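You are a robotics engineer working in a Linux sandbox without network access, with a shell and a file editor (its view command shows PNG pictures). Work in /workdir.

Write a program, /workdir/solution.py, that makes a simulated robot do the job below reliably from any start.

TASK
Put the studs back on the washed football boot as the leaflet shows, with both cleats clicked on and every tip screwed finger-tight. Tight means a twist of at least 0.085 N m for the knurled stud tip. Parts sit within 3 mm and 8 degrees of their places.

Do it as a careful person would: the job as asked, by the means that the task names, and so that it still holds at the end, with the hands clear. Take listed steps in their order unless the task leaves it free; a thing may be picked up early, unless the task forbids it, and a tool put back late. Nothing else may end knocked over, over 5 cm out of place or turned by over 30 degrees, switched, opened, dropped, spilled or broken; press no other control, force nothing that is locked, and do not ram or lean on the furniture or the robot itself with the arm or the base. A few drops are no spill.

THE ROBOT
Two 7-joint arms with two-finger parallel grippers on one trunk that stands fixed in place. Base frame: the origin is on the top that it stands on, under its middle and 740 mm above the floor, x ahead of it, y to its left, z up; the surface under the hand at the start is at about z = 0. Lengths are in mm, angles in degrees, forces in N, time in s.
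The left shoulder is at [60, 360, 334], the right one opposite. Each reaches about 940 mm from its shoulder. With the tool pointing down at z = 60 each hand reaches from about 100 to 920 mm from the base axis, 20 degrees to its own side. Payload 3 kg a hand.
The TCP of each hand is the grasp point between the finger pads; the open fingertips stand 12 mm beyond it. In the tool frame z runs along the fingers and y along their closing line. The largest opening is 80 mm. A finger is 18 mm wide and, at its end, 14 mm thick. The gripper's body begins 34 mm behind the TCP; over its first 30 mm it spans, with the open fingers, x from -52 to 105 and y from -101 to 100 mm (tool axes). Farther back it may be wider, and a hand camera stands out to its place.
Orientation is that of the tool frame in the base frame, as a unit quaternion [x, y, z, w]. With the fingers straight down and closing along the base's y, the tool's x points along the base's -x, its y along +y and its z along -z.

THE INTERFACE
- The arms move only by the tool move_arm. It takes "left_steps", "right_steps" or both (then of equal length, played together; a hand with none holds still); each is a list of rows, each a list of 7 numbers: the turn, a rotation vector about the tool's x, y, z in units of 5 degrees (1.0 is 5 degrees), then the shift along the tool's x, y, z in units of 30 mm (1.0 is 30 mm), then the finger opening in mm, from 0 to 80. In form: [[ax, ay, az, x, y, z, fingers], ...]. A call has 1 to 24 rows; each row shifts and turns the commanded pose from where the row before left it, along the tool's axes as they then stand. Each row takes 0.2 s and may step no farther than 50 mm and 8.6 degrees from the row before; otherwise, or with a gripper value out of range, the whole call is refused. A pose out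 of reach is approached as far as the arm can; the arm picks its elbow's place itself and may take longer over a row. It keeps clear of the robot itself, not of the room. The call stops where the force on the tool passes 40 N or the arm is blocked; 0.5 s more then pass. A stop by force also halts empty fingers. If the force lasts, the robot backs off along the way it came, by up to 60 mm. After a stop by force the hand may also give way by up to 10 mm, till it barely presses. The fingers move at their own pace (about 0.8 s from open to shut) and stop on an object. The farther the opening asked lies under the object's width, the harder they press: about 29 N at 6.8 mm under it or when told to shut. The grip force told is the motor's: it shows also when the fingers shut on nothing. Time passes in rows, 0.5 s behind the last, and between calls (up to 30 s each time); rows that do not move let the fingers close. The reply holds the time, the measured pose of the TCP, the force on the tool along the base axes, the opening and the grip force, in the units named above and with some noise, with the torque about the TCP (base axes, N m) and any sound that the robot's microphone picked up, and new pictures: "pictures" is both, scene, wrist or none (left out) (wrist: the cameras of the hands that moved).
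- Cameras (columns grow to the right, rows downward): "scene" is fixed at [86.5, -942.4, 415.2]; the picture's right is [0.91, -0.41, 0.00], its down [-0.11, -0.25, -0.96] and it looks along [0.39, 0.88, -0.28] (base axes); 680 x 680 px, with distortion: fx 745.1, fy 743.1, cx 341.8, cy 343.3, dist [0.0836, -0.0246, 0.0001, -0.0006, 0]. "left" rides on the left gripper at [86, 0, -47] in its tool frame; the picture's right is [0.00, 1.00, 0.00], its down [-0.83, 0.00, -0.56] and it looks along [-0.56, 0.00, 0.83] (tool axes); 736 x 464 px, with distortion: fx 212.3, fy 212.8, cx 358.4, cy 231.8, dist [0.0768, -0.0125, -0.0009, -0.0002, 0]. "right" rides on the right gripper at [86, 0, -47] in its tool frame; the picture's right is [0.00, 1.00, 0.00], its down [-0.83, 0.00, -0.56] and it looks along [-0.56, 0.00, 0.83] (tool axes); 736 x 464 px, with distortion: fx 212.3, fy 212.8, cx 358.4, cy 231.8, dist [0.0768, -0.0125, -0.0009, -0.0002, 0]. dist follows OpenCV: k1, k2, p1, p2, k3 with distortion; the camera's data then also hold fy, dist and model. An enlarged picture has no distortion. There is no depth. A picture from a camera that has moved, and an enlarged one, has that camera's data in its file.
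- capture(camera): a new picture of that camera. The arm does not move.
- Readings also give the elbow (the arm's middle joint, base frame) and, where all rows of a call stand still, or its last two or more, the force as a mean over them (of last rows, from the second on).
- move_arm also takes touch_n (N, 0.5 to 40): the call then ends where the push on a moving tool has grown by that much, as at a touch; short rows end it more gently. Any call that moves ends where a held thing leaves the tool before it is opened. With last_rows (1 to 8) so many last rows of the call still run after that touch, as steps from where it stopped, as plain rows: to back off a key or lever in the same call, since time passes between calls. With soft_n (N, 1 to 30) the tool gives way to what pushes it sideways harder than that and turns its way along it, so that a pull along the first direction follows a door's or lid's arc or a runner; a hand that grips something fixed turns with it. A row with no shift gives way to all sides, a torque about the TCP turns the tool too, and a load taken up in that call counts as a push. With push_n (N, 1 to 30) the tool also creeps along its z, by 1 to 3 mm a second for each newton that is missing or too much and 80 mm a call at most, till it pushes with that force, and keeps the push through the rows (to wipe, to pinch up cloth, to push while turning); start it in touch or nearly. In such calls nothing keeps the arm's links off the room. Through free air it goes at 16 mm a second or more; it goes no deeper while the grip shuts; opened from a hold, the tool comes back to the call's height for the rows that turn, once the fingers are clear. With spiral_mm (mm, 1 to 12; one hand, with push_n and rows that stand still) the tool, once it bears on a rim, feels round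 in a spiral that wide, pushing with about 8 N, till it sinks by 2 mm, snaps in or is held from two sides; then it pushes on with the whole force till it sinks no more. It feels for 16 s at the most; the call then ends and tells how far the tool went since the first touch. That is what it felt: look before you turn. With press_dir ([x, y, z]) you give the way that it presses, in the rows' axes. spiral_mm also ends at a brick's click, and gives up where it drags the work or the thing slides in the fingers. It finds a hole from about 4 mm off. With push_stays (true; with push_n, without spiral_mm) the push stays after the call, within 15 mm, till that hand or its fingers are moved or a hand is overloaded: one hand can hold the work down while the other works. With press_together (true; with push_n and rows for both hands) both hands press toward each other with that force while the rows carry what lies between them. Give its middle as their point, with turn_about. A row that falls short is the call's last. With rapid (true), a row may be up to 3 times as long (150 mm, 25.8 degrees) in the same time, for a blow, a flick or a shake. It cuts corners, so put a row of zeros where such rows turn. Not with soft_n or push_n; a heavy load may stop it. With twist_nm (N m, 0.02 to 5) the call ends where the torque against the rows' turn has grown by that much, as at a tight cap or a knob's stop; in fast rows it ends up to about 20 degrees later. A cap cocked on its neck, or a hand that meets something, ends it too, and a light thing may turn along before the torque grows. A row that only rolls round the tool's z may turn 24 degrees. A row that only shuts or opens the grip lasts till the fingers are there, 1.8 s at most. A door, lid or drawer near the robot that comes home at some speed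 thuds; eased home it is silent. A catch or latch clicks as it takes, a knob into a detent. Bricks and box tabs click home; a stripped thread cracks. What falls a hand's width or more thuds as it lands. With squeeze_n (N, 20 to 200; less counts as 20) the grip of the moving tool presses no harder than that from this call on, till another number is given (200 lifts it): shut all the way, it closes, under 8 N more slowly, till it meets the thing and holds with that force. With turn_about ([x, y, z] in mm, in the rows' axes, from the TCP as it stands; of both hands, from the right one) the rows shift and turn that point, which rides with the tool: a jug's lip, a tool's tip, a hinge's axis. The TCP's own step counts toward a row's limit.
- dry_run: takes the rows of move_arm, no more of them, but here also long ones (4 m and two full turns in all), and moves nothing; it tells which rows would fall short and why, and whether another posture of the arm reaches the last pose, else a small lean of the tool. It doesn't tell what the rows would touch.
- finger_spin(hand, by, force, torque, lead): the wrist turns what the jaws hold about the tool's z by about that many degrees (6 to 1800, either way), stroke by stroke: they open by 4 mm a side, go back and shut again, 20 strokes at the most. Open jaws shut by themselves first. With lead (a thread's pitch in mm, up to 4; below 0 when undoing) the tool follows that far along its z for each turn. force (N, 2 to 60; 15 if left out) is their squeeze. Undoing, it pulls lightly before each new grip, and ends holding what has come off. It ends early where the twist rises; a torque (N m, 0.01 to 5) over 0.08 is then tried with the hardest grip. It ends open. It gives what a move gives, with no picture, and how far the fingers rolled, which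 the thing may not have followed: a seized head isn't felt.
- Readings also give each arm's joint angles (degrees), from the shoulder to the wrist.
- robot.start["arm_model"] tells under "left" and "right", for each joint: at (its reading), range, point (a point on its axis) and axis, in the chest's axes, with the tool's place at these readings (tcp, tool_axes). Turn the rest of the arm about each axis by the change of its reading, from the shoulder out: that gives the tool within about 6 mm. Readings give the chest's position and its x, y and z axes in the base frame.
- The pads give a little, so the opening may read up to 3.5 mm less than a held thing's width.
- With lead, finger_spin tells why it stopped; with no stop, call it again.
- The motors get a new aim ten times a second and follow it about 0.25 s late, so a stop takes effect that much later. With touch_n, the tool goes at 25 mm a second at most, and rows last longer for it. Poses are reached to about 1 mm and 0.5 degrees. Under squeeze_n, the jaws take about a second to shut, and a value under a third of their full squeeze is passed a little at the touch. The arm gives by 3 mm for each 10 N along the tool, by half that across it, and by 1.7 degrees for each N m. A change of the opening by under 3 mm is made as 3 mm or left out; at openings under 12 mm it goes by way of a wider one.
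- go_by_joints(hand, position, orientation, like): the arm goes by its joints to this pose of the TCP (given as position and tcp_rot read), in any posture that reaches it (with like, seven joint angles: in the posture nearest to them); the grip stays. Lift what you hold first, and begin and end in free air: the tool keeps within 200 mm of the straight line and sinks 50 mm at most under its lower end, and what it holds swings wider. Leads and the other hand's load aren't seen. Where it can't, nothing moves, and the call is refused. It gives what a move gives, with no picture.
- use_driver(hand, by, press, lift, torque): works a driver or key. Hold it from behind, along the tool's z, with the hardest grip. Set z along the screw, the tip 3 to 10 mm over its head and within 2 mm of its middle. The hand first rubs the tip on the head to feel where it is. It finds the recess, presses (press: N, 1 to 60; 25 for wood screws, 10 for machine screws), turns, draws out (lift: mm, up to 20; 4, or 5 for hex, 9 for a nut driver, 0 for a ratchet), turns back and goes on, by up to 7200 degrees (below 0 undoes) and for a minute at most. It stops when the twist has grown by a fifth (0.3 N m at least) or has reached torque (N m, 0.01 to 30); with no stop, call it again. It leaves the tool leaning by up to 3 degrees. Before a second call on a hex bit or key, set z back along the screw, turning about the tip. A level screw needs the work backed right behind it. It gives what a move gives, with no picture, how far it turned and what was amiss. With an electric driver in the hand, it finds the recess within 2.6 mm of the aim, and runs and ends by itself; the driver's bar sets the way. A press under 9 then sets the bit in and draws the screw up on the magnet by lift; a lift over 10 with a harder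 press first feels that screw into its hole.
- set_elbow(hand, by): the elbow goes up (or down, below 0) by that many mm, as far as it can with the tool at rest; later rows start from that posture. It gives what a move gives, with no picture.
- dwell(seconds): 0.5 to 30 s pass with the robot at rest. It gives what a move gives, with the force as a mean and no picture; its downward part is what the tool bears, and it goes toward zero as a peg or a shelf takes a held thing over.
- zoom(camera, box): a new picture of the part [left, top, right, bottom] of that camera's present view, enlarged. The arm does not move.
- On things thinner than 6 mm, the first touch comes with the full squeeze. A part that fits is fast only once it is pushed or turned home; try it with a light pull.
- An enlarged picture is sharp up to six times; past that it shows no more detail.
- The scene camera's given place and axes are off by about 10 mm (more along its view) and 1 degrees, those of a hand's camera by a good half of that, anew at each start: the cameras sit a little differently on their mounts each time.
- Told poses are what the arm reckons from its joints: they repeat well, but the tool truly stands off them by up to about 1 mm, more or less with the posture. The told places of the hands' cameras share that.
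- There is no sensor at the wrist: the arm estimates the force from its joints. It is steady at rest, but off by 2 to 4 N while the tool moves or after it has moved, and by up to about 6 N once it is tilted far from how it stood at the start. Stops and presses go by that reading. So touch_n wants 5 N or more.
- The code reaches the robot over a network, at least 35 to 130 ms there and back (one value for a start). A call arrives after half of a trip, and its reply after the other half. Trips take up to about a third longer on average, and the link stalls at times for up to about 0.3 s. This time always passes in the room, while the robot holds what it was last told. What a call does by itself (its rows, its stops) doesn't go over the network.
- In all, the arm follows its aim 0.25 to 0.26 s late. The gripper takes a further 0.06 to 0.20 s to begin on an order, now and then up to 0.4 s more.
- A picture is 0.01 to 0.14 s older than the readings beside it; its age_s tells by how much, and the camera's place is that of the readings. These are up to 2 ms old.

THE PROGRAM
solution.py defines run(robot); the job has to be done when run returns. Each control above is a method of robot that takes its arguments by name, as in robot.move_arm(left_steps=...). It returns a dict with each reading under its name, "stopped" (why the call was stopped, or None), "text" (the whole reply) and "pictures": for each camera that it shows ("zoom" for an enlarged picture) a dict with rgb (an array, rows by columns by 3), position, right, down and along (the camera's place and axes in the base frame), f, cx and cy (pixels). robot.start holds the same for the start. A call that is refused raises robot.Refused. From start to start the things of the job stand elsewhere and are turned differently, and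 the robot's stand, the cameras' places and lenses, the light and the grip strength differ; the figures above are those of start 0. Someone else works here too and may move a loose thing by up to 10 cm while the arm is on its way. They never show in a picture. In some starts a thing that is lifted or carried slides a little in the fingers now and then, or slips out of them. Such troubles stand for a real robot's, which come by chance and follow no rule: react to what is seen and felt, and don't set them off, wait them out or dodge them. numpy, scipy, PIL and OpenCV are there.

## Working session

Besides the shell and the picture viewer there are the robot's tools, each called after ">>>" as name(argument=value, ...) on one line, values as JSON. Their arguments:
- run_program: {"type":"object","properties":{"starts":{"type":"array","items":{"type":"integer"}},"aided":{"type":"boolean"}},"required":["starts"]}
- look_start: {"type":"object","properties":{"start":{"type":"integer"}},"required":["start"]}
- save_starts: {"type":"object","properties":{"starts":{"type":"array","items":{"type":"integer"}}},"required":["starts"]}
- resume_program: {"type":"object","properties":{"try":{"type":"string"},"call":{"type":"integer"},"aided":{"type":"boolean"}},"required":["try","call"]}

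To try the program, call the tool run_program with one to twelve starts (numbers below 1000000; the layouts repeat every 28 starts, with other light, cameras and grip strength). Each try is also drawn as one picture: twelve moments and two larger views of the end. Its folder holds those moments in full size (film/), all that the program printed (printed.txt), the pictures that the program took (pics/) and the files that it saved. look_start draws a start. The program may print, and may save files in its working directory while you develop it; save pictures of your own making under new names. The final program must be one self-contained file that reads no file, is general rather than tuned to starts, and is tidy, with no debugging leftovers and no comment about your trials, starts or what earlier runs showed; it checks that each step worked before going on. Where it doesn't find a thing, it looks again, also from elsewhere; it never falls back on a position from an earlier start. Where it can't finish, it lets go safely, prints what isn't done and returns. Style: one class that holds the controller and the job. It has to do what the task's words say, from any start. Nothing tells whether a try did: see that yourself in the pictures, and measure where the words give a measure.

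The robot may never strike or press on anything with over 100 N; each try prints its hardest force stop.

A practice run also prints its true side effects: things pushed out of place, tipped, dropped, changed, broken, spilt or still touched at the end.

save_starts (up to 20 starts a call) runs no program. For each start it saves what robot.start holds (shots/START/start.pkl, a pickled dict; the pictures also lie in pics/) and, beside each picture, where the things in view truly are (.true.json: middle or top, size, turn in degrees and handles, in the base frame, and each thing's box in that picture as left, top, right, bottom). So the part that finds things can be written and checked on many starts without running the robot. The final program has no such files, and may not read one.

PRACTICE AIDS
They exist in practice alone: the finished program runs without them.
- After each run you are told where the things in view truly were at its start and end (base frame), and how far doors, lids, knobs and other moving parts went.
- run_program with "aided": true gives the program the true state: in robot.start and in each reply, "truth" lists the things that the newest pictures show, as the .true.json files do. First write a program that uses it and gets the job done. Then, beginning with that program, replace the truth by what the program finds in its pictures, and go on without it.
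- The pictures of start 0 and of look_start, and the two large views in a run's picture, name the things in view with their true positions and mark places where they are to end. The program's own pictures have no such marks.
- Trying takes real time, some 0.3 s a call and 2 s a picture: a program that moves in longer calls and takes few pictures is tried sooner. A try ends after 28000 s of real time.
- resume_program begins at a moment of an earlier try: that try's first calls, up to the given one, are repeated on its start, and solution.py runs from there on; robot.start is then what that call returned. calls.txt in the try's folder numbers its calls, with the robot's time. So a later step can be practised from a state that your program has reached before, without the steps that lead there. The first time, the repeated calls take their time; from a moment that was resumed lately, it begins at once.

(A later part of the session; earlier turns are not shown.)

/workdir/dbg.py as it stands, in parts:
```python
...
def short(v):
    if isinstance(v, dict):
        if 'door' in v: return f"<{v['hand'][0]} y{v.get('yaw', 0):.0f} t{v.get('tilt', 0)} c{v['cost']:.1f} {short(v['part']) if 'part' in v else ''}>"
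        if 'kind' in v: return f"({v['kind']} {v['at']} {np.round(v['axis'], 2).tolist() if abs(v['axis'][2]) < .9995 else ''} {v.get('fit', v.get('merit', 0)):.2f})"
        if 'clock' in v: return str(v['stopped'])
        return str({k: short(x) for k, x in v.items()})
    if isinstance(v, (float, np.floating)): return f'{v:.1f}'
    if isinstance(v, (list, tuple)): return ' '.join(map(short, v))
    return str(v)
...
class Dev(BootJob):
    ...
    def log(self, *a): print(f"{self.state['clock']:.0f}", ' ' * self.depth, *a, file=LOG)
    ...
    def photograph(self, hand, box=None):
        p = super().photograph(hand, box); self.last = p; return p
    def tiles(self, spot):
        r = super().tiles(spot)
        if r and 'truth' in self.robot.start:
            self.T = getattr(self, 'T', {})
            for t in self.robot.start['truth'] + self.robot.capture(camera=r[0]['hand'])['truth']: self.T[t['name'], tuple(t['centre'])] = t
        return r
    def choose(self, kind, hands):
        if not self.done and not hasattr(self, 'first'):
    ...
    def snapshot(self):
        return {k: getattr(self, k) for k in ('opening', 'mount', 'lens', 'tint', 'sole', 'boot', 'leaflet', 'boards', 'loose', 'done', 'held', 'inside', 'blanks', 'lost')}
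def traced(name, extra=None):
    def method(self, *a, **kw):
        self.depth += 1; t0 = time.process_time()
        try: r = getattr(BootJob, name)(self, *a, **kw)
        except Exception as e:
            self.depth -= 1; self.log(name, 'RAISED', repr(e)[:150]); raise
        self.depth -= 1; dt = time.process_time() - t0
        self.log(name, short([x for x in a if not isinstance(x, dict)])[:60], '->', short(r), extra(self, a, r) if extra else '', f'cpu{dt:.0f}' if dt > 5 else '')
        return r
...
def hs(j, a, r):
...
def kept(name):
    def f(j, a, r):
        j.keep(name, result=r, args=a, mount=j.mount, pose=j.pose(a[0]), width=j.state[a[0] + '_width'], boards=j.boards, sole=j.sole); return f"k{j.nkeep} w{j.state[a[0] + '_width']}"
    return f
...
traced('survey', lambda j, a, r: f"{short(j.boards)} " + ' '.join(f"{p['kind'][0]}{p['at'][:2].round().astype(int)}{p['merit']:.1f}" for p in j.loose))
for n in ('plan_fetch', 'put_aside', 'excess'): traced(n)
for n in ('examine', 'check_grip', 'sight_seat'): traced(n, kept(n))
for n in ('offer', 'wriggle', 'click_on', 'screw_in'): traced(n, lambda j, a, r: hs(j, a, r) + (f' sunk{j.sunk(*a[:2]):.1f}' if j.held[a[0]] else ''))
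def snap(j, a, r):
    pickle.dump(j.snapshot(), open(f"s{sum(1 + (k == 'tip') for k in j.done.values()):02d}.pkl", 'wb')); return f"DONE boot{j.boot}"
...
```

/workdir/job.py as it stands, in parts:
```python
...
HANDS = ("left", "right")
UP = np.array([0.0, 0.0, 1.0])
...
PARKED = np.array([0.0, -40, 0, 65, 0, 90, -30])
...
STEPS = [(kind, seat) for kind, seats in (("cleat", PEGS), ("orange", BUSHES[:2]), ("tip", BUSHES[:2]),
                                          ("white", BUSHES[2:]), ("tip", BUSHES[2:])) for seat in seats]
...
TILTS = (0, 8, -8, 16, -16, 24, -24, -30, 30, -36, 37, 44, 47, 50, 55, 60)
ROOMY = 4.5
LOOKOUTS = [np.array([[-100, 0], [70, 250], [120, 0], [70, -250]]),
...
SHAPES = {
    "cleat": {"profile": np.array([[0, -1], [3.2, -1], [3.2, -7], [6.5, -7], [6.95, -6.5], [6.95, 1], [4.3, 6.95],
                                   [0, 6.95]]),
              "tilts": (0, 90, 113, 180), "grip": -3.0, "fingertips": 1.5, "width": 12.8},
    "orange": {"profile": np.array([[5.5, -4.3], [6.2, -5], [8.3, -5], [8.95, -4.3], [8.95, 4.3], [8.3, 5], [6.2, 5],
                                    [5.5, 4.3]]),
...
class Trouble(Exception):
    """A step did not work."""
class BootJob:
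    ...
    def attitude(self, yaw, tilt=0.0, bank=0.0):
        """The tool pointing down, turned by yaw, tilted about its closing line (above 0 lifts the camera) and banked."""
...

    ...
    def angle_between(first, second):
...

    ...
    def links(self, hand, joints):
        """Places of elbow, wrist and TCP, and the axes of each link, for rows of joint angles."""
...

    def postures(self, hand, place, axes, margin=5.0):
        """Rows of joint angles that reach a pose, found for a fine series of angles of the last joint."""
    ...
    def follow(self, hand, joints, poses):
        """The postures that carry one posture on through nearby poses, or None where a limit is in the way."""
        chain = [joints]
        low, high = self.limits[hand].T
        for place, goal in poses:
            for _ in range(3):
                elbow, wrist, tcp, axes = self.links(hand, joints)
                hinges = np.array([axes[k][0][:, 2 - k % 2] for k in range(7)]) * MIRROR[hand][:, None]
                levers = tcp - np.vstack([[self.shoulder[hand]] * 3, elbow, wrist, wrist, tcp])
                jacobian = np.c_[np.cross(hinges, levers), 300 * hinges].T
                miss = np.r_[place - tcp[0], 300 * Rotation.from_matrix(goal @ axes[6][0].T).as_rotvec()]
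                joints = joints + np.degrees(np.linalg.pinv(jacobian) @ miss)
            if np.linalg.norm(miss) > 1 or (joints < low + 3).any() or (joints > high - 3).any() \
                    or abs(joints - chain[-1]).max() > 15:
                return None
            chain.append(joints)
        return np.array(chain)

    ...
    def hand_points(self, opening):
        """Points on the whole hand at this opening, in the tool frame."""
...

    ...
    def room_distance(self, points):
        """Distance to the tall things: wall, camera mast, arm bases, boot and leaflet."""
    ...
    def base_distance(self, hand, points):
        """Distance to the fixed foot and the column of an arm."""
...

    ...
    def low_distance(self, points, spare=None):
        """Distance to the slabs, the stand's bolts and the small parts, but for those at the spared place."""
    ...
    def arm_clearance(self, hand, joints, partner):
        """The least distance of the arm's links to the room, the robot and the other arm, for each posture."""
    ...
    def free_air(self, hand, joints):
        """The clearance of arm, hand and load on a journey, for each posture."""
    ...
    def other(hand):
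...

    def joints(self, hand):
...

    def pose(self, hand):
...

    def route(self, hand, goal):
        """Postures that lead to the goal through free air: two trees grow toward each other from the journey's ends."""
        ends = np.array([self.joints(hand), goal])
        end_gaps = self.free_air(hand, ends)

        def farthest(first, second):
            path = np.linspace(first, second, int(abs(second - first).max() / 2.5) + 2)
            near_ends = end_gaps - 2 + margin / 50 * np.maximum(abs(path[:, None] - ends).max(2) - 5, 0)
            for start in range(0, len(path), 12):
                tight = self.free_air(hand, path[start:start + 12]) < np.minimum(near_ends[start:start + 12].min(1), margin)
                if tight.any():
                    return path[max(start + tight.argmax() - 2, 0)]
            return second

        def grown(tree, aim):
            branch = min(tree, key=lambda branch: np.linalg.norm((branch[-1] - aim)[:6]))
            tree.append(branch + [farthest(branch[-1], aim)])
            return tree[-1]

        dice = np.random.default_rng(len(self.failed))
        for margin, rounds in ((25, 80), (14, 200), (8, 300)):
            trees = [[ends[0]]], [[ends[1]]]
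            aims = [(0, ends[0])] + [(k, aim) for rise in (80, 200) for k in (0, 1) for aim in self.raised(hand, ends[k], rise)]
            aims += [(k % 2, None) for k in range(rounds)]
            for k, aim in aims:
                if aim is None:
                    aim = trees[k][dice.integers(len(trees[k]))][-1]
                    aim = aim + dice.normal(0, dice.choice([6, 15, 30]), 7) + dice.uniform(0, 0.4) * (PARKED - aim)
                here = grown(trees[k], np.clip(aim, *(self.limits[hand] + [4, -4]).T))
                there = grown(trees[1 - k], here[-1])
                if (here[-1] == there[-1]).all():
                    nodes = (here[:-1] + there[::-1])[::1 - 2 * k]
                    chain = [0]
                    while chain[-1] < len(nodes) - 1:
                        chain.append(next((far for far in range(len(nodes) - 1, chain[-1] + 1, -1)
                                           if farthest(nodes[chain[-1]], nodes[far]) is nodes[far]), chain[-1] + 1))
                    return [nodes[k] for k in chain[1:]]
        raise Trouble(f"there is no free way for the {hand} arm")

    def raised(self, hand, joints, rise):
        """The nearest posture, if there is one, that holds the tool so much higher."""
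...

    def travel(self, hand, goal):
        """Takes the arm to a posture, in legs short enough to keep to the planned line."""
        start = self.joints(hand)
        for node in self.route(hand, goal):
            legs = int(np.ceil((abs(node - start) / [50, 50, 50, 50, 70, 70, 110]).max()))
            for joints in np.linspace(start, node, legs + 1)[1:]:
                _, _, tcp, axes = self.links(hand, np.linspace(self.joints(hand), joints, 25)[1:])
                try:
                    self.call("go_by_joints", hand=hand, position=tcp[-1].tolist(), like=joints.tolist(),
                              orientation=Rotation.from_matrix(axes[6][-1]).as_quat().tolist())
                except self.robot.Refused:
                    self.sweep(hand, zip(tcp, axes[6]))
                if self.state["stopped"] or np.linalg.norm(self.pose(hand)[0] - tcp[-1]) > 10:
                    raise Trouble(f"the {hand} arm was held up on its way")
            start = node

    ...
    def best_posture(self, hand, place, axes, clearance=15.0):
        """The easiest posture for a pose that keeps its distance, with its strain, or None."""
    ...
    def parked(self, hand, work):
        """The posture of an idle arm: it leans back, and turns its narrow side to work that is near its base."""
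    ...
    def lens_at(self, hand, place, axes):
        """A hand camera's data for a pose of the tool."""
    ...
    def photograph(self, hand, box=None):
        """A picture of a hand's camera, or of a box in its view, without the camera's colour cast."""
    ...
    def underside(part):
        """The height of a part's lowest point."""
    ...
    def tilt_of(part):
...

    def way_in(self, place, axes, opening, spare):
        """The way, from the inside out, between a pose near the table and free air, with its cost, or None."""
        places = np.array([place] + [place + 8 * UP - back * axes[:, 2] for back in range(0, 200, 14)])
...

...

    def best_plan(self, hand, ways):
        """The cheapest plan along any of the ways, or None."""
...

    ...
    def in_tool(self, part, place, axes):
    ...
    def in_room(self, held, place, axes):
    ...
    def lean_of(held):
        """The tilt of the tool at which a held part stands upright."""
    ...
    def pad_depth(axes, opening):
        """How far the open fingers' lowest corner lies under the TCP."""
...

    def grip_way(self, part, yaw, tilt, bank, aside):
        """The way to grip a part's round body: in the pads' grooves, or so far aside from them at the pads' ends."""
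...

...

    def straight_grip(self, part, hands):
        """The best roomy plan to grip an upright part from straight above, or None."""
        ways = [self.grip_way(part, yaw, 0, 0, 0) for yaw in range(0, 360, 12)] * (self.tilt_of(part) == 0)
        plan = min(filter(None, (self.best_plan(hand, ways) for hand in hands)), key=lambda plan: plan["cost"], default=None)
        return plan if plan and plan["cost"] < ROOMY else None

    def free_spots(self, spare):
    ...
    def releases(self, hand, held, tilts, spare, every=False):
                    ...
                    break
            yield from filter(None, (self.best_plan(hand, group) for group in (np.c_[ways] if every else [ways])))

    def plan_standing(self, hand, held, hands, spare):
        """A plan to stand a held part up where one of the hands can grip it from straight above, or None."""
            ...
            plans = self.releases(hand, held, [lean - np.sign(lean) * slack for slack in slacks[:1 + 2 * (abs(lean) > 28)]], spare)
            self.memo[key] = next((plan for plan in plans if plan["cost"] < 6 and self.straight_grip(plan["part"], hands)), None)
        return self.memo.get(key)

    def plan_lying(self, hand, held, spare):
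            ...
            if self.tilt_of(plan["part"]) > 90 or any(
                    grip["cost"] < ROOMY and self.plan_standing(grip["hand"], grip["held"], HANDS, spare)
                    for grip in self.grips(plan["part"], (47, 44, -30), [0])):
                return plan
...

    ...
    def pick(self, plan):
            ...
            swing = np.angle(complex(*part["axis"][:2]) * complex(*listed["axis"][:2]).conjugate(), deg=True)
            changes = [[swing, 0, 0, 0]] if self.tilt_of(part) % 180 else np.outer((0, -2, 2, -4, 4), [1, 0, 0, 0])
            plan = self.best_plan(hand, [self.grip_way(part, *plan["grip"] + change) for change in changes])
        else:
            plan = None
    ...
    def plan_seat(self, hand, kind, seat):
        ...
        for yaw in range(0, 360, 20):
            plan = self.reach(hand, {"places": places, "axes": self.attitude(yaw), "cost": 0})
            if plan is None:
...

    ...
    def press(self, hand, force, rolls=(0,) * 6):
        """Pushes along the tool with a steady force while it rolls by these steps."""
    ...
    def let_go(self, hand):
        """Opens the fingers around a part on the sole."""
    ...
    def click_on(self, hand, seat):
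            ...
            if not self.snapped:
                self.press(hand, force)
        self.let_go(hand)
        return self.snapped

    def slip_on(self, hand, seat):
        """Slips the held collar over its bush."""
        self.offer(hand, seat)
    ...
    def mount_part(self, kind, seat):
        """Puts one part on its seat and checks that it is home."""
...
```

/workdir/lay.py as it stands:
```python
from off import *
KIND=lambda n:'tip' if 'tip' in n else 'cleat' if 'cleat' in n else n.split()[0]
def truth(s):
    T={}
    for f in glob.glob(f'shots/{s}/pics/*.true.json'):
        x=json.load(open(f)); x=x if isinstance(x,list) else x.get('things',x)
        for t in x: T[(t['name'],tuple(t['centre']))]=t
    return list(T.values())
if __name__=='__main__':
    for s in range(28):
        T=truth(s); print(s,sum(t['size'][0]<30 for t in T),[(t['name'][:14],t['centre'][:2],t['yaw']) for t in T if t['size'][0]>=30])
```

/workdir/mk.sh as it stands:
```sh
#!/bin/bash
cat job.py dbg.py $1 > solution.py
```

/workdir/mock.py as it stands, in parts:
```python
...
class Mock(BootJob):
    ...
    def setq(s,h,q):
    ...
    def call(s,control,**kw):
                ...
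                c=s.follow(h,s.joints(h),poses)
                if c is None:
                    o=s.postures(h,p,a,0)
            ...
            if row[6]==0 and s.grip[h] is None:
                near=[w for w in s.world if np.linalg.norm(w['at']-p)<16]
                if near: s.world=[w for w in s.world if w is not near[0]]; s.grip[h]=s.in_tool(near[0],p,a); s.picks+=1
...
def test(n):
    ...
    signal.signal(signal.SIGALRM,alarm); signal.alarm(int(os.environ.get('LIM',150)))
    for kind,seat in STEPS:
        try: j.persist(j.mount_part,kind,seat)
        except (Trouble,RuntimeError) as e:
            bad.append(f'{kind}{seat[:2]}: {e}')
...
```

```bash
cd /workdir && python - <<'E'
s=open('job.py').read()
def rep(a,b):
    global s
    assert s.count(a)==1,(s.count(a),a)
    s=s.replace(a,b)
rep('''        """The postures that carry one posture on through nearby poses, or None where a limit is in the way."""''',
    '''        """The postures that carry one posture on through nearby poses, till a limit is in the way."""''')
rep('''                    or abs(joints - chain[-1]).max() > 15:
                return None
''','''                    or abs(joints - chain[-1]).max() > 15:
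                break
''')
a=s.index('    def way_in('); b=s.index('    def best_plan(')
s=s[:a]+'''    def leeway(self, places, axes, opening, spare):
        """The hand's least distance at each place to the tall things and the table, and to the low things."""
        points = self.hand_points(opening) @ axes.T + places[:, None]
        tall = np.minimum.reduce([self.room_distance(points), *(self.base_distance(h, points) for h in HANDS)]).min(1)
        low = np.full(points.shape[:2], 30.0)
        low[points[..., 2] < 50] = self.low_distance(points[points[..., 2] < 50], spare)
        return np.minimum(tall, 1.5 * points[:, :len(self.shell), 2].min(1)), low.min(1)

    def way_in(self, place, axes, opening, spare):
        """The way, from the inside out, between a pose near the table and free air, with its cost, or None."""
        places = np.array([place] + [place + 8 * UP - back * axes[:, 2] for back in range(0, 170, 14)])
        for count in (1, len(places)):
            tall, low = self.leeway(places[:count], axes, opening, spare)
            free = np.logical_and.accumulate((tall > 1.5) & (low > 0.4))
            if not free[:5].all():
                return None
        return {"places": places[free], "axes": axes, "opening": opening, "room": np.minimum(tall, low + 8)[free],
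                "cost": 12 / tall[free].min() + 4 / (low[free].min() + 1)}

    def reach(self, hand, way):
        """The plan for an arm to come in along a way from the roomiest place on it that it can follow, or None."""
        posture = self.best_posture(hand, way["places"][0], way["axes"], clearance=8)
        if posture is None:
            return None
        chain = self.follow(hand, posture[0], [(place, way["axes"]) for place in way["places"][1:]])
        gaps = self.arm_clearance(hand, chain, self.parked(self.other(hand), way["places"][0]))
        room = np.minimum(np.minimum(way["room"][:len(chain)], gaps), 28)[np.logical_and.accumulate(gaps > 8)]
        if room[4:].max(initial=0) < 9:
            return None
        door = 4 + (room - 0.5 * np.arange(len(room)))[4:].argmax()
        alike = sum(plan["hand"] == hand and np.linalg.norm(plan["places"][0] - way["places"][0]) < 30
                    and self.angle_between(plan["axes"], way["axes"]) < 30 for plan in self.failed)
        return {**way, "hand": hand, "places": way["places"][:door + 1], "inmost": chain[0], "door": chain[door],
                "cost": way["cost"] + posture[1] + (28 - room[door]) / 20 + 2 * alike}

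'''+s[b:]
rep('''{"places": places, "axes": self.attitude(yaw), "cost": 0}''','''{"places": places, "axes": self.attitude(yaw), "room": places[:, 2] - 190, "cost": 0}''')
a=s.index('    def grip_way('); b=s.index('    def straight_grip(')
s=s[:a]+'''    def grip_pose(self, part, grip):
        """The tool's pose and opening for a grip on a part's round body, and how far along the pads the body lies.

        A grip is (yaw, tilt, bank, aside, depth); the last two put the body in the pads' grooves or beside them.
        """
        shape, axes, (aside, depth) = SHAPES[part["kind"]], self.attitude(*grip[:3]), grip[3:]
        opening = shape["width"] + 8
        place = part["at"] + shape["grip"] * part["axis"] - aside * axes[:, 0]
        level = self.underside(part) + (1.2 if depth else shape["fingertips"]) + self.pad_depth(axes, opening)
        depth = max((place[2] - level) / axes[2, 2], depth)
        return place - depth * axes[:, 2], axes, opening, depth

    def grip_way(self, part, grip):
        """The way in for a grip, if the hand has room and its camera sees the part on the way, else None."""
        place, axes, opening, depth = self.grip_pose(part, grip)
        way = self.way_in(place, axes, opening, part["at"]) if depth < 11.3 else None
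        if way is None:
            return None
        sight = np.linspace(part["at"] + 2 * UP, self.lens_at("left", way["places"][4], axes)["position"], 40)[1:]
        if min(self.room_distance(sight).min(), self.low_distance(sight, part["at"]).min()) < 1:
            return None
        return {**way, "part": part, "grip": np.array(grip, float), "held": self.in_tool(part, place, axes)}

    def polished(self, part, grip, rounds, dice):
        """A grip that is changed in small random steps for more leeway, with that leeway."""
        spread = np.array([5 * (self.tilt_of(part) % 180 == 0), 4, 3, 1.5, 0.7]) + [2, 0, 0, 0, 0]
        low, high = np.array([[grip[0] - 15, -38, -10, -6, 8.5], [grip[0] + 15, 64, 10, 6, 10.5]])
        best = -np.inf, grip
        for step in range(rounds):
            grip = np.clip(best[1] + spread * dice.normal(size=5) * dice.uniform() * bool(step), low, high)
            place, axes, opening, depth = self.grip_pose(part, grip)
            tall, beside = self.leeway(place[None], axes, opening, part["at"])
            margin = min(tall[0], 3 * beside[0]) - 5 * max(depth - 11, 0) - abs(grip[2]) / 5
            best = max(best, (margin, grip), key=lambda option: option[0])
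        return best

    def grips(self, part, tilts=TILTS):
        """Plans to grip a part: the roomy ones, by how nearly upright they hold it, and then the cramped ones."""
        if self.tilt_of(part) % 180:
            heading = np.degrees(np.arctan2(*part["axis"][1::-1]))
            groups = [[(yaw, tilt, 0, np.clip(-tilt / 6, -2, 2), 9)] for yaw in (heading, heading + 180) for tilt in tilts]
        else:
            groups = [[(yaw, tilt, 0, aside, 9) for yaw in range(0, 360, 8) for aside in (-5.5, 5.5)] for tilt in tilts]
            groups = [[(yaw, 0, 0, 0, 0) for yaw in range(0, 360, 8)]] * (self.tilt_of(part) == 0) + groups
        groups.sort(key=lambda group: abs(self.lean_of({"axis": part["axis"] @ self.attitude(*group[0][:2])})))
        cramped = []
        for group in groups:
            ways = [self.grip_way(part, grip) for grip in group]
            plans = sorted(filter(None, (self.best_plan(hand, ways) for hand in self.sole)), key=lambda plan: plan["cost"])
            yield from (plan for plan in plans if plan["cost"] < ROOMY)
            cramped += [plan for plan in plans if plan["cost"] >= ROOMY]
        if tilts is TILTS:
            dice, seeds = np.random.default_rng(0), {}
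            for _, grip in sorted((self.polished(part, grip, 1, dice) for group in groups for grip in group), key=lambda o: -o[0]):
                seeds.setdefault((grip[0] // 24, grip[1] // 16), grip)
            ways = [self.grip_way(part, self.polished(part, grip, 200, dice)[1]) for grip in list(seeds.values())[:20]]
            cramped += filter(None, (self.reach(hand, way) for way in ways if way for hand in self.sole))
            yield from sorted(cramped, key=lambda plan: plan["cost"])

'''+s[b:]
rep('self.grip_way(part, yaw, 0, 0, 0) for','self.grip_way(part, (yaw, 0, 0, 0, 0)) for')
rep('''                    grip["cost"] < ROOMY and self.plan_standing(grip["hand"], grip["held"], HANDS, spare)
                    for grip in self.grips(plan["part"], (47, 44, -30), [0])):''','''                    self.plan_standing(grip["hand"], grip["held"], HANDS, spare)
                    for grip in self.grips(plan["part"], (47, 44, -30))):''')
rep('''            changes = [[swing, 0, 0, 0]] if self.tilt_of(part) % 180 else np.outer((0, -2, 2, -4, 4), [1, 0, 0, 0])
            plan = self.best_plan(hand, [self.grip_way(part, *plan["grip"] + change) for change in changes])
''','''            turns = [swing] if self.tilt_of(part) % 180 else (0, -2, 2, -4, 4)
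            plan = self.best_plan(hand, [self.grip_way(part, plan["grip"] + [turn, 0, 0, 0, 0]) for turn in turns])
''')
open('job.py','w').write(s)
E
LIM=250 timeout 570 python mock.py 10 5 8 11 24 16
```

```text
5 cpu40 picks19 c[67 -1]:l-30 c[67 -1]/90:l-30 c[160  40]/90:r47 t[ -57 -162]:l0 t[-87  -3]:l-8c5 t[-73 -55]:l-24multiprocessing.pool.RemoteTraceback: 
"""
Traceback (most recent call last):
  File "/workdir/mock.py", line 82, in test
    try: j.persist(j.mount_part,kind,seat)
         ~~~~~~~~~^^^^^^^^^^^^^^^^^^^^^^^^
  File "/workdir/job.py", line 1492, in persist
    return step(*arguments)
  File "/workdir/job.py", line 1468, in mount_part
    hand = self.fetch(kind, hands)
  File "/workdir/job.py", line 1319, in fetch
    self.put_aside(plan["hand"], hands)
    ~~~~~~~~~~~~~~^^^^^^^^^^^^^^^^^^^^^
  File "/workdir/job.py", line 1298, in put_aside
    held = self.check_grip(hand)
  File "/workdir/mock.py", line 55, in check_grip
    def check_grip(s,h): s.held[h]={**s.grip[h],'fit':.6}; return s.held[h]
                                   ^^^^^^^^^^^^^^^^^^^^^^
TypeError: 'NoneType' object is not a mapping
"""

The above exception was the direct cause of the following exception:

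Traceback (most recent call last):
  File "/workdir/mock.py", line 92, in <module>
    for r in p.imap_unordered(test,[int(a) for a in sys.argv[1:]] or range(28)): print(r,flush=True)
             ~~~~~~~~~~~~~~~~^^^^^^^^^^^^^^^^^^^^^^^^^^^^^^^^^^^^^^^^^^^^^^^^^^
TypeError: 'NoneType' object is not a mapping
```

```bash
cd /workdir && sed -i "s/np.linalg.norm(w\['at'\]-p)<16/np.linalg.norm(w['at']-p)<20/; s/    for kind,seat in STEPS:/    for kind,seat in STEPS:/; s/except (Trouble,RuntimeError) as e:/except Exception as e:/" mock.py && LIM=250 timeout 570 python mock.py 10 8 11 24 16
```

```text
8 cpu29 picks17 c[183 186]:l0 c[ 24 150]:r50 t[-74  20]:r-16 t[-101 -134]/90:l37 R5/0s t[270 120]/90:l50 R4/0s BAD tip[-29. -50.]: 'NoneType' object is not a mapping
11 cpu54 picks21 c[-82  57]:l-8 t[ -40 -115]:l-33b-1c7 t[-65 -86]:l-24 t[ -35 -335]:l-8 t[  37 -346]:l0 t[ -20 -388]:r-8 t[ -40 -115]/90:l-33b9 t[190  40]/90:r50
24 cpu43 picks19 w[-20 175]:r0 t[  61 -141]:l37b0c8 R4/0s t[   6 -148]:l-24 R4/0s t[94 98]/90:l-8 t[190  40]/90:l47 R4/0s
10 cpu134 picks22 c[-39 363]:l-8 o[  5 387]:l-8 R5/0s o[  5 337]:l8 R4/0s t[-59  63]:r51b0c10 R4/3s w[  6 287]:l-8 w[ 55 337]:l-8 t[  25 -154]:l-24 t[-71 -66]:r-16 BAD tip[ 29. -50.]: NOPLAN tip ['left', 'right'] [ 79. -74.]/0
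16 cpu35 picks20 c[-74  60]:l-30 c[-71 106]:r-24 t[  56 -162]:r-8 t[  89 -314]:l0 t[ 108 -236]/180:r50 R4/0s t[270 160]/90:l50
```

```bash
cd /workdir && cat > t24.py <<'E'
from mock import *
n=int(sys.argv[1]); j=Mock(n); j.loose=[dict(w) for w in j.world]
p=min(j.loose,key=lambda p:np.linalg.norm(p['at'][:2]-j.boot[:2]-eval(sys.argv[2]))); print(p['kind'],p['at'],j.tilt_of(p))
pol=j.polished
def P(part,grip,rounds,dice):
    r=pol(part,grip,rounds,dice)
    if rounds>1 and r[0]>-4:
        w=j.grip_way(part,r[1]); pl,ax,op,dp=j.grip_pose(part,r[1]); t,l=j.leeway(np.array([pl]+[pl+8*UP-b*ax[:,2] for b in range(0,100,14)]),ax,op,part['at'])
        print(round(r[0],1),r[1].round(),bool(w),t.round(),l.min().round(),[(h[0],bool(j.best_posture(h,pl,ax,8)),bool(w and j.reach(h,w))) for h in HANDS])
    return r
j.polished=P
for pl in j.grips(p): print(pl['hand'],pl['grip'],pl['cost'])
E
python t24.py 10 79,-74; cat > t23.py <<'E'
from mock import *
j=Mock(8)
op=j.put_aside
def pa(h,hands):
    op(h,hands); print('put',j.loose[0], j.world[-1])
j.put_aside=pa
for k,s in STEPS:
    try: j.mount_part(k,s)
    except Exception as e: print(k,s,e,j.notes[-3:],j.pose('left')[0],j.pose('right')[0],[(w['at'],w['axis']) for w in j.world]); break
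E
python t23.py | cut -c1-600
```

```text
tip [369.  76.   8.] 0
-1.2 [135.  -9.   2.  -6.   9.] False [-1. -3. -4. -5. -5. -3.  6. 11. 16.] 27.0 [('l', True, False), ('r', True, False)]
-1.3 [137.  -8.   5.  -6.  10.] False [-0. -5. -7. -7. -8. -6.  4. 12. 14.] 24.0 [('l', True, False), ('r', True, False)]
-1.4 [205. -29.  -6.   6.   9.] False [-0. -3. -1.  1.  3.  5.  6.  6.  7.] 23.0 [('l', True, False), ('r', True, False)]
-2.1 [134. -14.   4.   3.   9.] False [-1. -6. -6. -6. -6. -4.  8. 12. 15.] 24.0 [('l', True, False), ('r', True, False)]
-1.9 [207. -21.  -1.  -5.  10.] False [-2. -2.  0.  2.  4.  7.  9. 12. 14.] 30.0 [('l', True, False), ('r', True, False)]
-3.4 [208. -25.   1.   4.   9.] False [-3. -5. -3. -2.  2.  4.  5.  5.  6.] 30.0 [('l', True, False), ('r', True, False)]
-1.8 [207. -21.  -1.  -4.   8.] False [-2. -2. -0.  2.  3.  7. 10. 12. 14.] 30.0 [('l', True, False), ('r', True, False)]
put {'kind': 'cleat', 'at': array([160.,  40.,   7.]), 'axis': array([0., 0., 1.]), 'merit': 2.0} {'kind': 'cleat', 'at': array([160.,  40.,   7.]), 'axis': array([0., 0., 1.])}
put {'kind': 'cleat', 'at': array([560., 120.,   7.]), 'axis': array([0., 0., 1.]), 'merit': 2.0} {'kind': 'cleat', 'at': array([560., 120.,   7.]), 'axis': array([0., 0., 1.])}
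tip [-29.  -50.  146.4] 'NoneType' object is not a mapping ['c[183 186]:l0', 'c[ 24 150]:r50', 't[-74  20]:r-16'] [ 232.59  359.8  1004.16] [181.22  20.    95.54] [(array([216.,  20.,   8.]), array([0., 0., 1.])), (array([ 189.  , -134.  ,    6.85]), array([-0.99, -0.14,  0.  ]))]
```

```bash
cd /workdir && python - <<'E'
s=open('job.py').read()
def rep(a,b):
    global s
    assert s.count(a)==1,(s.count(a),a)
    s=s.replace(a,b)
a=s.index('    def leeway('); b=s.index('    def reach(')
s=s[:a]+'''    def leeway(self, places, axes, opening, spare):
        """The hand's least distances, at each place, to the tall things and to the table and the low things."""
        points = self.hand_points(opening) @ axes.T + places[:, None]
        tall = np.minimum.reduce([self.room_distance(points), *(self.base_distance(h, points) for h in HANDS)]).min(1)
        low = np.full(points.shape[:2], 30.0)
        low[points[..., 2] < 50] = self.low_distance(points[points[..., 2] < 50], spare)
        return tall, np.minimum(low.min(1), points[:, :len(self.shell), 2].min(1) - 2)

    @staticmethod
    def crampedness(tall, low):
        return 10 * np.exp(-tall.min() / 4) + 4 * np.exp(-low.min() / 2.5)

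    @staticmethod
    def way_out(place, axes):
        """Places that lead a little up from a pose, and then back along the tool."""
        return np.array([place] + [place + 8 * UP - back * axes[:, 2] for back in range(0, 170, 14)])

    def way_in(self, place, axes, opening, spare):
        """The way between free air and a pose near the table, with its cost, or None.

        The shapes of the tall things are drawn with some spare, which the way may use up.
        """
        places = self.way_out(place, axes)
        for count in (1, len(places)):
            tall, low = self.leeway(places[:count], axes, opening, spare)
            if tall[:5].min() < -4 or low[:5].min() < 0:
                return None
        free = np.logical_and.accumulate((tall >= min(*tall[:5], 6)) & (low >= min(*low[:5], 3)))
        return {"places": places[free], "axes": axes, "opening": opening, "room": np.minimum(tall, low + 8)[free],
                "cost": self.crampedness(tall[free], low[free])}

'''+s[b:]
a=s.index('    def polished('); b=s.index('    def grips(')
s=s[:a]+'''    def polished(self, part, grip, rounds, dice):
        """A grip that is changed in small random steps to be less cramped, with its cost."""
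        low, high = np.array([[grip[0] - 15, -38, -10, -6, 8.5], [grip[0] + 15, 64, 10, 6, 10.5]])
        best = np.inf, grip
        for step in range(rounds):
            grip = np.clip(best[1] + dice.normal(0, [6, 4, 3, 1.5, 0.7]) * dice.uniform() * bool(step), low, high)
            place, axes, opening, depth = self.grip_pose(part, grip)
            tall, beside = self.leeway(self.way_out(place, axes)[[0, 1, 3]], axes, opening, part["at"])
            cost = self.crampedness(tall, beside) * np.exp(max(depth - 11, 0) + max(0.3 - beside.min(), 0) + abs(grip[2]) / 25)
            best = min(best, (cost, grip), key=lambda option: option[0])
        return best

'''+s[b:]
rep('key=lambda o: -o[0]):','key=lambda o: o[0]):')
rep('self.polished(part, grip, 200, dice)[1]) for grip in list(seeds.values())[:20]]','self.polished(part, grip, 150, dice)[1]) for grip in list(seeds.values())[:16]]')
rep('''            yield from filter(None, (self.best_plan(hand, group) for group in (np.c_[ways] if every else [ways])))
''','''            plans = (self.best_plan(hand, group) for group in (np.c_[ways] if every else [ways]))
            yield from (plan for plan in plans if plan and plan["cost"] < 6)
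''')
rep('''if plan["cost"] < 6 and self.straight_grip(plan["part"], hands)), None)''','''if self.straight_grip(plan["part"], hands)), None)''')
rep('''ROOMY = 4.5''','''ROOMY = 4.0''')
open('job.py','w').write(s)
m=open('mock.py').read()
m=m.replace("if c is None:","if len(c)<=len(poses):")
open('mock.py','w').write(m)
E
LIM=280 python mock.py > v/mock1.txt 2>&1; sort -n v/mock1.txt
```

```text
Still running in the background as job /tmp/bash_jobs.1000/6763b75c882d (pid 6287).
```

```bash
cd /workdir; cat /tmp/bash_jobs.1000/6763b75c882d/rc 2>/dev/null; sort -n v/mock1.txt; pgrep -af mock.py
```

```text
0
0 cpu40 picks20 t[-81 -38]:l-16 t[ 74 113]:r-16 t[ -60 -122]:l-16 t[ -40 -342]:l-8 t[   3 -234]/180:r44 t[190 120]/90:l50
1 cpu104 picks18 c[-54 369]:l-16 R4/0s o[135 369]:l-8 t[-72  32]:l-24b4 t[-72  32]:l-24b4c5 t[-72  32]:r48b-2c5 t[ -64 -365]:l-8 BAD tip[-29. -50.]: there is no free way for the right arm
2 cpu43 picks20 c[-89  71]:l-8 t[88 88]:r-8 t[  25 -368]:r-8 t[  95 -125]:l-3b2 t[  86 -154]:l0 t[-87 -72]:l-8
3 cpu32 picks17 t[ -25 -232]:l16 t[ -79 -129]:l-8 t[  33 -362]:l-8
4 cpu28 picks18 c[94 95]:l0 c[ 67 -86]:l-24 o[ 54 363]:r-8 t[ -59 -141]:l-8 R4/1s R4/1s
5 cpu54 picks19 c[67 -1]:l-32b0 c[67 -1]/90:l-30 c[160  40]/90:r47 t[ -57 -162]:l0 t[-87  -3]:l-14b-3c4 t[-73 -55]:l-24
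6 cpu58 picks21 c[-27 155]:r-30 t[ -56 -268]:r-8 t[ 89 -41]:l-8 t[ 119 -243]:r-8 R4/0s t[  66 -357]:r0 t[88 24]:r-8
7 cpu26 picks18 c[82 97]:r-8 t[  33 -129]:l-24 t[ 93 -98]:r0 t[ -81 -114]:l-8 R4/1s R4/1s
8 cpu48 picks19 c[183 186]:l0 c[ 24 150]:r48b-4 t[-74  20]:l-24 R5/3s t[-101 -134]/90:l37 t[270 120]/90:l47
9 cpu43 picks18 w[ 57 160]:r0 t[ 94 -68]:l-8 t[-78 111]:r-8 t[  65 -146]:l-10b8 R4/0s
10 cpu85 picks23 c[-39 363]:l-8 o[  5 387]:l-8 R5/0s o[  5 337]:l8 t[ 79 -74]:r-25b-7c8 R5/0s R4/1s t[-59  63]:r50b-8c11 R4/1s w[  6 287]:l-8 w[ 55 337]:l-8 t[  25 -154]:l-24 t[-71 -66]:r-24
11 cpu64 picks21 c[-82  57]:l-8 t[ -40 -115]:l35b-10 t[-65 -86]:l-24 t[ -35 -335]:l-8 t[  37 -346]:l0 t[ -20 -388]:r-8 R4/0s t[ -40 -115]/90:l38b-10c5 t[190  40]/90:l47
12 cpu30 picks18 c[  37 -135]:l-30 o[118 302]:r-8 t[ -30 -160]:l16
13 cpu34 picks18 t[-64 -66]:r-30 t[   8 -251]:l0 t[ -51 -131]:l-16 t[ 96 -68]:l-8
14 cpu136 picks19 c[-80  52]:l-24 c[-54 -89]:r50c22 t[ 110 -111]:r8 t[85 -8]:l-8 t[  10 -346]:r-8 t[ -18 -380]:r-8 BAD tip[ 29. -50.]: NOPLAN tip ['left', 'right'] [-31.  73.]/0
15 cpu28 picks18 t[  48 -397]:r-8 t[  61 -339]:l-8 t[-95 -53]:l-8 t[ -41 -178]:l0
16 cpu42 picks20 c[-74  60]:l-30 c[-71 106]:r47 R4/4s t[  56 -162]:r-8 t[  89 -314]:l0 t[ 108 -236]/180:r50 R4/0s t[270 160]/90:l50
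17 cpu45 picks19 c[-71  80]:r-33b-3c6 t[   7 -363]:l-8 t[67 49]:r-24 t[  96 -102]:r0 t[ -45 -368]:r-8
18 cpu36 picks18 t[ 62 -60]:l-30 t[  62 -147]:l-8 t[-104 -124]:r42b0c28 R4/1s t[ -14 -170]:l24
19 cpu37 picks18 c[-87 -43]:r-8 o[ 83 335]:r-8 t[  78 -103]:r-16 t[102 -29]:l0
20 cpu36 picks18 c[-68 369]:l16 t[ 121 -225]/90:r50 t[  40 -326]/135:r37 t[190 120]/90:l50 R4/1s
21 cpu37 picks20 c[-76 327]:l-8 o[ 90 256]:l0 w[ 94 106]:r0 t[ -73 -117]:r-8 t[ -40 -134]:l-24 t[ -36 -216]:r0
22 cpu23 picks15 t[ -27 -134]:l-30
23 cpu33 picks20 t[ -60 -210]:l30 t[ 125 -341]:r0 t[59 81]:r-30 t[ 96 -76]:l-8 t[ -66 -325]:r-16
24 cpu61 picks19 w[-20 175]:r0 t[94 98]:l0 t[  61 -141]:l9b-9 t[   6 -148]:l-24b0 R4/0s t[94 98]/90:l-8 t[190  40]/90:l50 R4/1s
25 cpu64 picks22 c[-47 159]:r24 t[-72 -12]:l-29b3c6 R3/4s R4/2s t[ 109 -383]:r-8 stroke180 t[ -33 -342]:r-8 R4/0s
26 cpu41 picks20 c[ 35 188]:r0 t[  59 -174]:l-8 t[ -56 -157]:l-8 t[  36 -382]:r-8 t[-24 190]/90:r-8 t[210 160]/90:l47
27 cpu35 picks18 c[-68  56]:r-34b-4c6 R4/0s c[-85  99]:r-8 t[-86 -74]:l-8 t[ 96 -88]:r0
```

```bash
cd /workdir && cp job.py v/job_ctx6b.py && (python t24.py 18 -104,-124 | cut -c1-200 > v/o1.txt &) ; cat > t23.py <<'E'
from mock import *
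j=Mock(1)
ort=j.route
def rt(h,g):
    try: return ort(h,g)
    except Trouble:
        print('FAIL',h,j.joints(h).round(),g.round(),j.free_air(h,np.array([j.joints(h),g])),j.joints(j.other(h)).round(),j.underway['hand'],j.underway['grip'],j.underway['cost']); raise
j.route=rt
for k,s in STEPS:
    try: j.mount_part(k,s)
    except Exception as e: print(k,s,e,j.notes[-3:]); break
E
python t23.py; cat v/o1.txt
```

```text
FAIL left [ 54. -19.   2. 158.   1.  41.  56.] [  67.   -2.    7.  169.  -82.   22. -201.] [30.4  29.42] [  0. -40.   0.  65.   0.  90.  59.] left [  5.95 -23.61   4.82  -5.87   9.94] 3.2877100201588116
tip [-29.  -50.  146.4] there is no free way for the left arm ['R4/0s', 'o[135 369]:l-8', 't[-72  32]:l-24b4']
tip [ 186. -174.    8.] 0
11.9 [119.  54.   1.  -5.  10.] True [6. 2. 3. 4. 5. 4. 2. 4. 7.] 0.0 [('l', False, False), ('r', False, False)]
28.2 [124.  42.   0.   5.   9.] False [ 5.  2.  3.  4.  5.  6. 12. 17. 17.] 0.0 [('l', True, False), ('r', True, False)]
8.0 [119.  54.   2.  -5.  10.] True [7. 4. 5. 6. 4. 4. 2. 4. 3.] 0.0 [('l', False, False), ('r', False, False)]
29.4 [289.  42.   1.  -6.   9.] True [ 3. -3. -1.  1.  3.  5. 10. 10. 10.] 0.0 [('l', True, False), ('r', True, True)]
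22.3 [121.  47.  -0.   3.   8.] False [ 4.  0.  2.  3.  4.  5.  8. 13. 14.] 0.0 [('l', False, False), ('r', False, False)]
11.5 [114.  53.   6.  -5.  10.] True [6. 2. 4. 5. 4. 4. 3. 5. 4.] 0.0 [('l', False, False), ('r', False, False)]
64.9 [303. -35.  -2.  -6.   9.] False [-2. -3. -2. -1. -0.  1.  5. -2. -7.] 0.0 [('l', True, False), ('r', True, False)]
64.6 [303. -35.  -2.  -6.  10.] False [-2. -2. -1. -0.  1.  2.  5. -3. -8.] 0.0 [('l', True, False), ('r', True, False)]
68.5 [303. -34.  -3.  -6.  10.] False [-2. -3. -2. -1.  0.  1.  4. -2. -7.] 0.0 [('l', True, False), ('r', True, False)]
969.8 [289.  25.  -4.  -6.   8.] False [-18. -15. -15. -16. -16. -17.  -5.   4.   1.] 0.0 [('l', True, False), ('r', True, False)]
318.4 [113.  -3.  10.   3.   9.] False [-12. -12. -12. -12. -12. -10.   3.  15.  27.] 2.0 [('l', True, False), ('r', True, False)]
420.2 [113. -26.  10.   6.   9.] False [-10. -13. -13. -12. -11.  -7.  -7. -12. -17.] 0.0 [('l', True, False), ('r', True, False)]
24.8 [123.  46.  -0.   5.   9.] False [ 7.  3.  4.  5.  6.  8. 12. 17.  9.] 0.0 [('l', False, False), ('r', False, False)]
311.7 [292.   1. -10.  -5.   8.] False [-12. -12. -12. -12. -12.  -9.   3.  16.  28.] 3.0 [('l', True, False), ('r', True, False)]
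317.3 [113.   5.  10.   3.   9.] False [-12. -12. -12. -12. -12. -10.   3.  16.  30.] 1.0 [('l', True, False), ('r', True, False)]
329.3 [111.   5.  10.   3.   9.] False [-12. -12. -12. -12. -12.  -9.   3.  16.  30.] 1.0 [('l', True, False), ('r', True, False)]
right [288.85  41.53   0.9   -6.     8.51] 28.024769110417612
```

```bash
cd /workdir && cat > t29.py <<'E'
from mock import *
j=Mock(1); h='left'
a=np.array([54,-19,2,158,1,41,56.]); g=np.array([67,-2,7,169,-82,22,-201.])
j.setq(h,a)
for to in (a,PARKED):
    P=np.linspace(g,to,14); print(j.free_air(h,P).round(), j.arm_clearance(h,P,j.joints('right')).round())
for k in range(7):
    for d in (-1,1):
        P=g+np.outer([3,6,10,15,20,30],np.eye(7)[k]*d); print(k,d,j.free_air(h,P).round())
E
python t29.py
```

```text
[ 28.  -5. -16. -19. -11. -26. -23. -13.  -9.  -9.  -5.   6.  17.  29.] [ 57.  63.  71.  79.  88.  97. 106. 117. 127. 138. 149. 159. 169. 172.]
[ 28. -12.   2.  75. 111. 164. 168. 158. 153. 178. 200. 183. 167. 154.] [ 57.  90. 135. 173. 211. 216. 219. 216. 212. 209. 200. 183. 167. 154.]
0 -1 [ 14.   1.  -7. -29. -35. -29.]
0 1 [ 18.   5.  -6. -26. -19. -18.]
1 -1 [21. 16. 22. 22. 26. 57.]
1 1 [ 22.  11.  -5. -25. -42. -72.]
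2 -1 [ 14.   1.  -6. -27. -36. -33.]
2 1 [ 18.   6.  -6. -25. -19. -19.]
3 -1 [ 5. -2. 17. 15. 16. 37.]
3 1 [ 22.  15.  -5. -38. -71. -95.]
4 -1 [29. 26. 20. 12.  4. -5.]
4 1 [ 24.  18.  11.   4.  -2. -12.]
5 -1 [27. 21. 11.  7. -9.  6.]
5 1 [ 21.  13.   5.  -5. -19. -38.]
6 -1 [29. 26. 20. 12.  6. -8.]
6 1 [25. 21. 14.  8.  2. -6.]
```

```bash
cd /workdir && python - <<'E'
s=open('job.py').read()
def rep(a,b):
    global s
    assert s.count(a)==1,(s.count(a),a)
    s=s.replace(a,b)
a=s.index('    def route('); b=s.index('    def travel(')
s=s[:a]+'''    def route(self, hand, goal):
        """Postures that lead to the goal through free air: two trees grow toward each other from the journey's ends."""
        ends = np.array([self.joints(hand), goal])
        end_gaps = self.free_air(hand, ends)

        def farthest(first, second):
            path = np.linspace(first, second, int(abs(second - first).max() / 2.5) + 2)
            near_ends = end_gaps - 2 + margin / 50 * np.maximum(abs(path[:, None] - ends).max(2) - 5, 0)
            for start in range(0, len(path), 12):
                tight = self.free_air(hand, path[start:start + 12]) < np.minimum(near_ends[start:start + 12].min(1), margin)
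                if tight.any():
                    return path[max(start + tight.argmax() - 2, 0)]
            return second

        def grown(tree, aim):
            branch = min(tree, key=lambda branch: np.linalg.norm((branch[-1] - aim) * [1, 1, 1, 1, 1, 1, 0.3]))
            tree.append(branch + [farthest(branch[-1], aim)])
            return tree[-1]

        dice = np.random.default_rng(len(self.failed))
        for margin, rounds in ((25, 80), (14, 200), (8, 400)):
            trees = [[ends[0]]], [[ends[1]]]
            for step in range(rounds):
                side = step % 2
                joints = trees[side][max(dice.integers(len(trees[side]), size=2))][-1]
                if step < 5:
                    aim = self.shifted(hand, ends[side], [0, 80, 80, 200, 200][step] * UP, np.eye(3)) if step else ends[0]
                elif dice.uniform() < 0.6:
                    spin = Rotation.from_rotvec(dice.normal(0, 8, 3), degrees=True).as_matrix()
                    aim = self.shifted(hand, joints, dice.normal([10, 0, 50], 30), spin)
                else:
                    aim = joints + dice.normal(0, dice.choice([6, 15, 30]), 7) + dice.uniform(0, 0.6) * (PARKED - joints)
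                here = grown(trees[side], np.clip(aim, *(self.limits[hand] + [4, -4]).T))
                there = grown(trees[1 - side], here[-1])
                if (here[-1] == there[-1]).all():
                    nodes = (here[:-1] + there[::-1])[::1 - 2 * side]
                    chain = [0]
                    while chain[-1] < len(nodes) - 1:
                        chain.append(next((far for far in range(len(nodes) - 1, chain[-1] + 1, -1)
                                           if farthest(nodes[chain[-1]], nodes[far]) is nodes[far]), chain[-1] + 1))
                    return [nodes[k] for k in chain[1:]]
        raise Trouble(f"there is no free way for the {hand} arm")

    def shifted(self, hand, joints, shift, spin):
        """The nearest posture in which the tool is shifted and turned so, or else the same posture."""
        _, _, tcp, axes = self.links(hand, joints)
        options = self.postures(hand, tcp[0] + shift, spin @ axes[6][0])
        return options[np.linalg.norm(options - joints, axis=1).argmin()] if len(options) else joints

'''+s[b:]
rep('''        """The best roomy plan to grip an upright part from straight above, or None."""''','''        """The best plan to grip an upright part from straight above with room to spare, or None."""''')
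rep('''        plan = min(filter(None, (self.best_plan(hand, ways) for hand in hands)), key=lambda plan: plan["cost"], default=None)
        return plan if plan and plan["cost"] < ROOMY else None
''','''        ways = [way for way in ways if way and way["cost"] < ROOMY]
        plan = min(filter(None, (self.best_plan(hand, ways) for hand in hands)), key=lambda plan: plan["cost"], default=None)
        return plan if plan and plan["cost"] < ROOMY + 1 else None
''')
open('job.py','w').write(s)
E
cat >> t29.py <<'E'
t=time.time(); print(np.round(j.route(h,g)),time.time()-t)
j.setq(h,g); t=time.time(); print(np.round(j.route(h,a)),time.time()-t)
E
python t29.py | tail -n +17; LIM=280 python mock.py 1 3
```

```text
[[ -10.  -43.   88.  155. -123.  -23. -148.]
 [  14.   -9.   53.  169. -104.    8. -180.]
 [  67.   -2.    7.  169.  -82.   22. -201.]] 0.8772001266479492
[[  26.  -30.   47.  169. -139.  -15. -127.]
 [  54.  -19.    2.  158.    1.   41.   56.]] 2.479929208755493
3 cpu28 picks17 t[ -25 -232]:l16 t[ -79 -129]:l-8 t[  33 -362]:l-8
1 cpu48 picks19 c[-54 369]:l-16 o[135 369]:l-8 t[-72  32]:l-24b4 R5/2s t[ -64 -365]:l-8
```

```bash
cd /workdir && python - <<'E'
s=open('job.py').read()
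def rep(a,b):
    global s
    assert s.count(a)==1,(s.count(a),a)
    s=s.replace(a,b)
rep('''                self.press(hand, force)
        self.let_go(hand)
        return self.snapped
''','''                self.press(hand, force)
        if not self.snapped:
            raise Trouble("the cleat does not snap on")
        self.let_go(hand)
        return True
''')
open('job.py','w').write(s)
s=open('dbg.py').read()
rep('''y{v.get('yaw', 0):.0f} t{v.get('tilt', 0)} c''','''{np.round(v.get('grip', [])).astype(int)} c''')
rep('''        p = super().photograph(hand, box); self.last = p; return p
''','''        p = super().photograph(hand, box); self.last = p; return p
    def true_near(self, hand, at):
        if 'truth' not in self.robot.start: return ''
        T = [t for t in self.robot.capture(camera=hand)['truth'] if t['size'][0] < 30]
        if not T: return 'T none'
        t = min(T, key=lambda t: np.linalg.norm(np.array(t['centre']) - at))
        return f"T {t['name'][:5]}{np.array(t['centre']) - at}/{t['tilt']}"
''')
rep('''return f"k{j.nkeep} w{j.state[a[0] + '_width']}"''','''return f"k{j.nkeep} w{j.state[a[0] + '_width']} " + (
            j.true_near(a[0], (r or a[1])['at']) if name == 'examine' else j.true_near(a[0], j.in_room(r, *j.pose(a[0]))['at']) if name == 'check_grip' else '')''')
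rep('''for n in ('plan_fetch', 'put_aside', 'excess'): traced(n)''','''for n in ('plan_fetch', 'excess'): traced(n)
traced('put_aside', lambda j, a, r: short(j.underway) + j.true_near(a[0], j.underway['part']['at']))''')
rep("'blanks', 'lost')","'blanks', 'lost', 'failed')")
rep('''self.log(name, 'RAISED', repr(e)[:150]); raise''','''self.log(name, 'RAISED', repr(e)[:150], hs(self, a, 0) if a and a[0] in HANDS else ''); raise''')
rep("def snap(j, a, r):","""def quiet(name):
    def method(self, *a, **kw):
        try: return getattr(BootJob, name)(self, *a, **kw)
        except Exception as e:
            h = a[0]['hand'] if isinstance(a[0], dict) else a[0]
            self.log(name, 'RAISED', repr(e)[:150], hs(self, [h], 0), self.joints(h)); raise
    setattr(Dev, name, method)
for n in ('pick', 'travel', 'leave'): quiet(n)
def snap(j, a, r):""")
s=s.replace("if a and a[0] in HANDS","if a and isinstance(a[0], str) and a[0] in HANDS")
open('dbg.py','w').write(s)
E
./mk.sh; python -c "import ast;ast.parse(open('/workdir/solution.py').read())"
```

```text
(no output)
```

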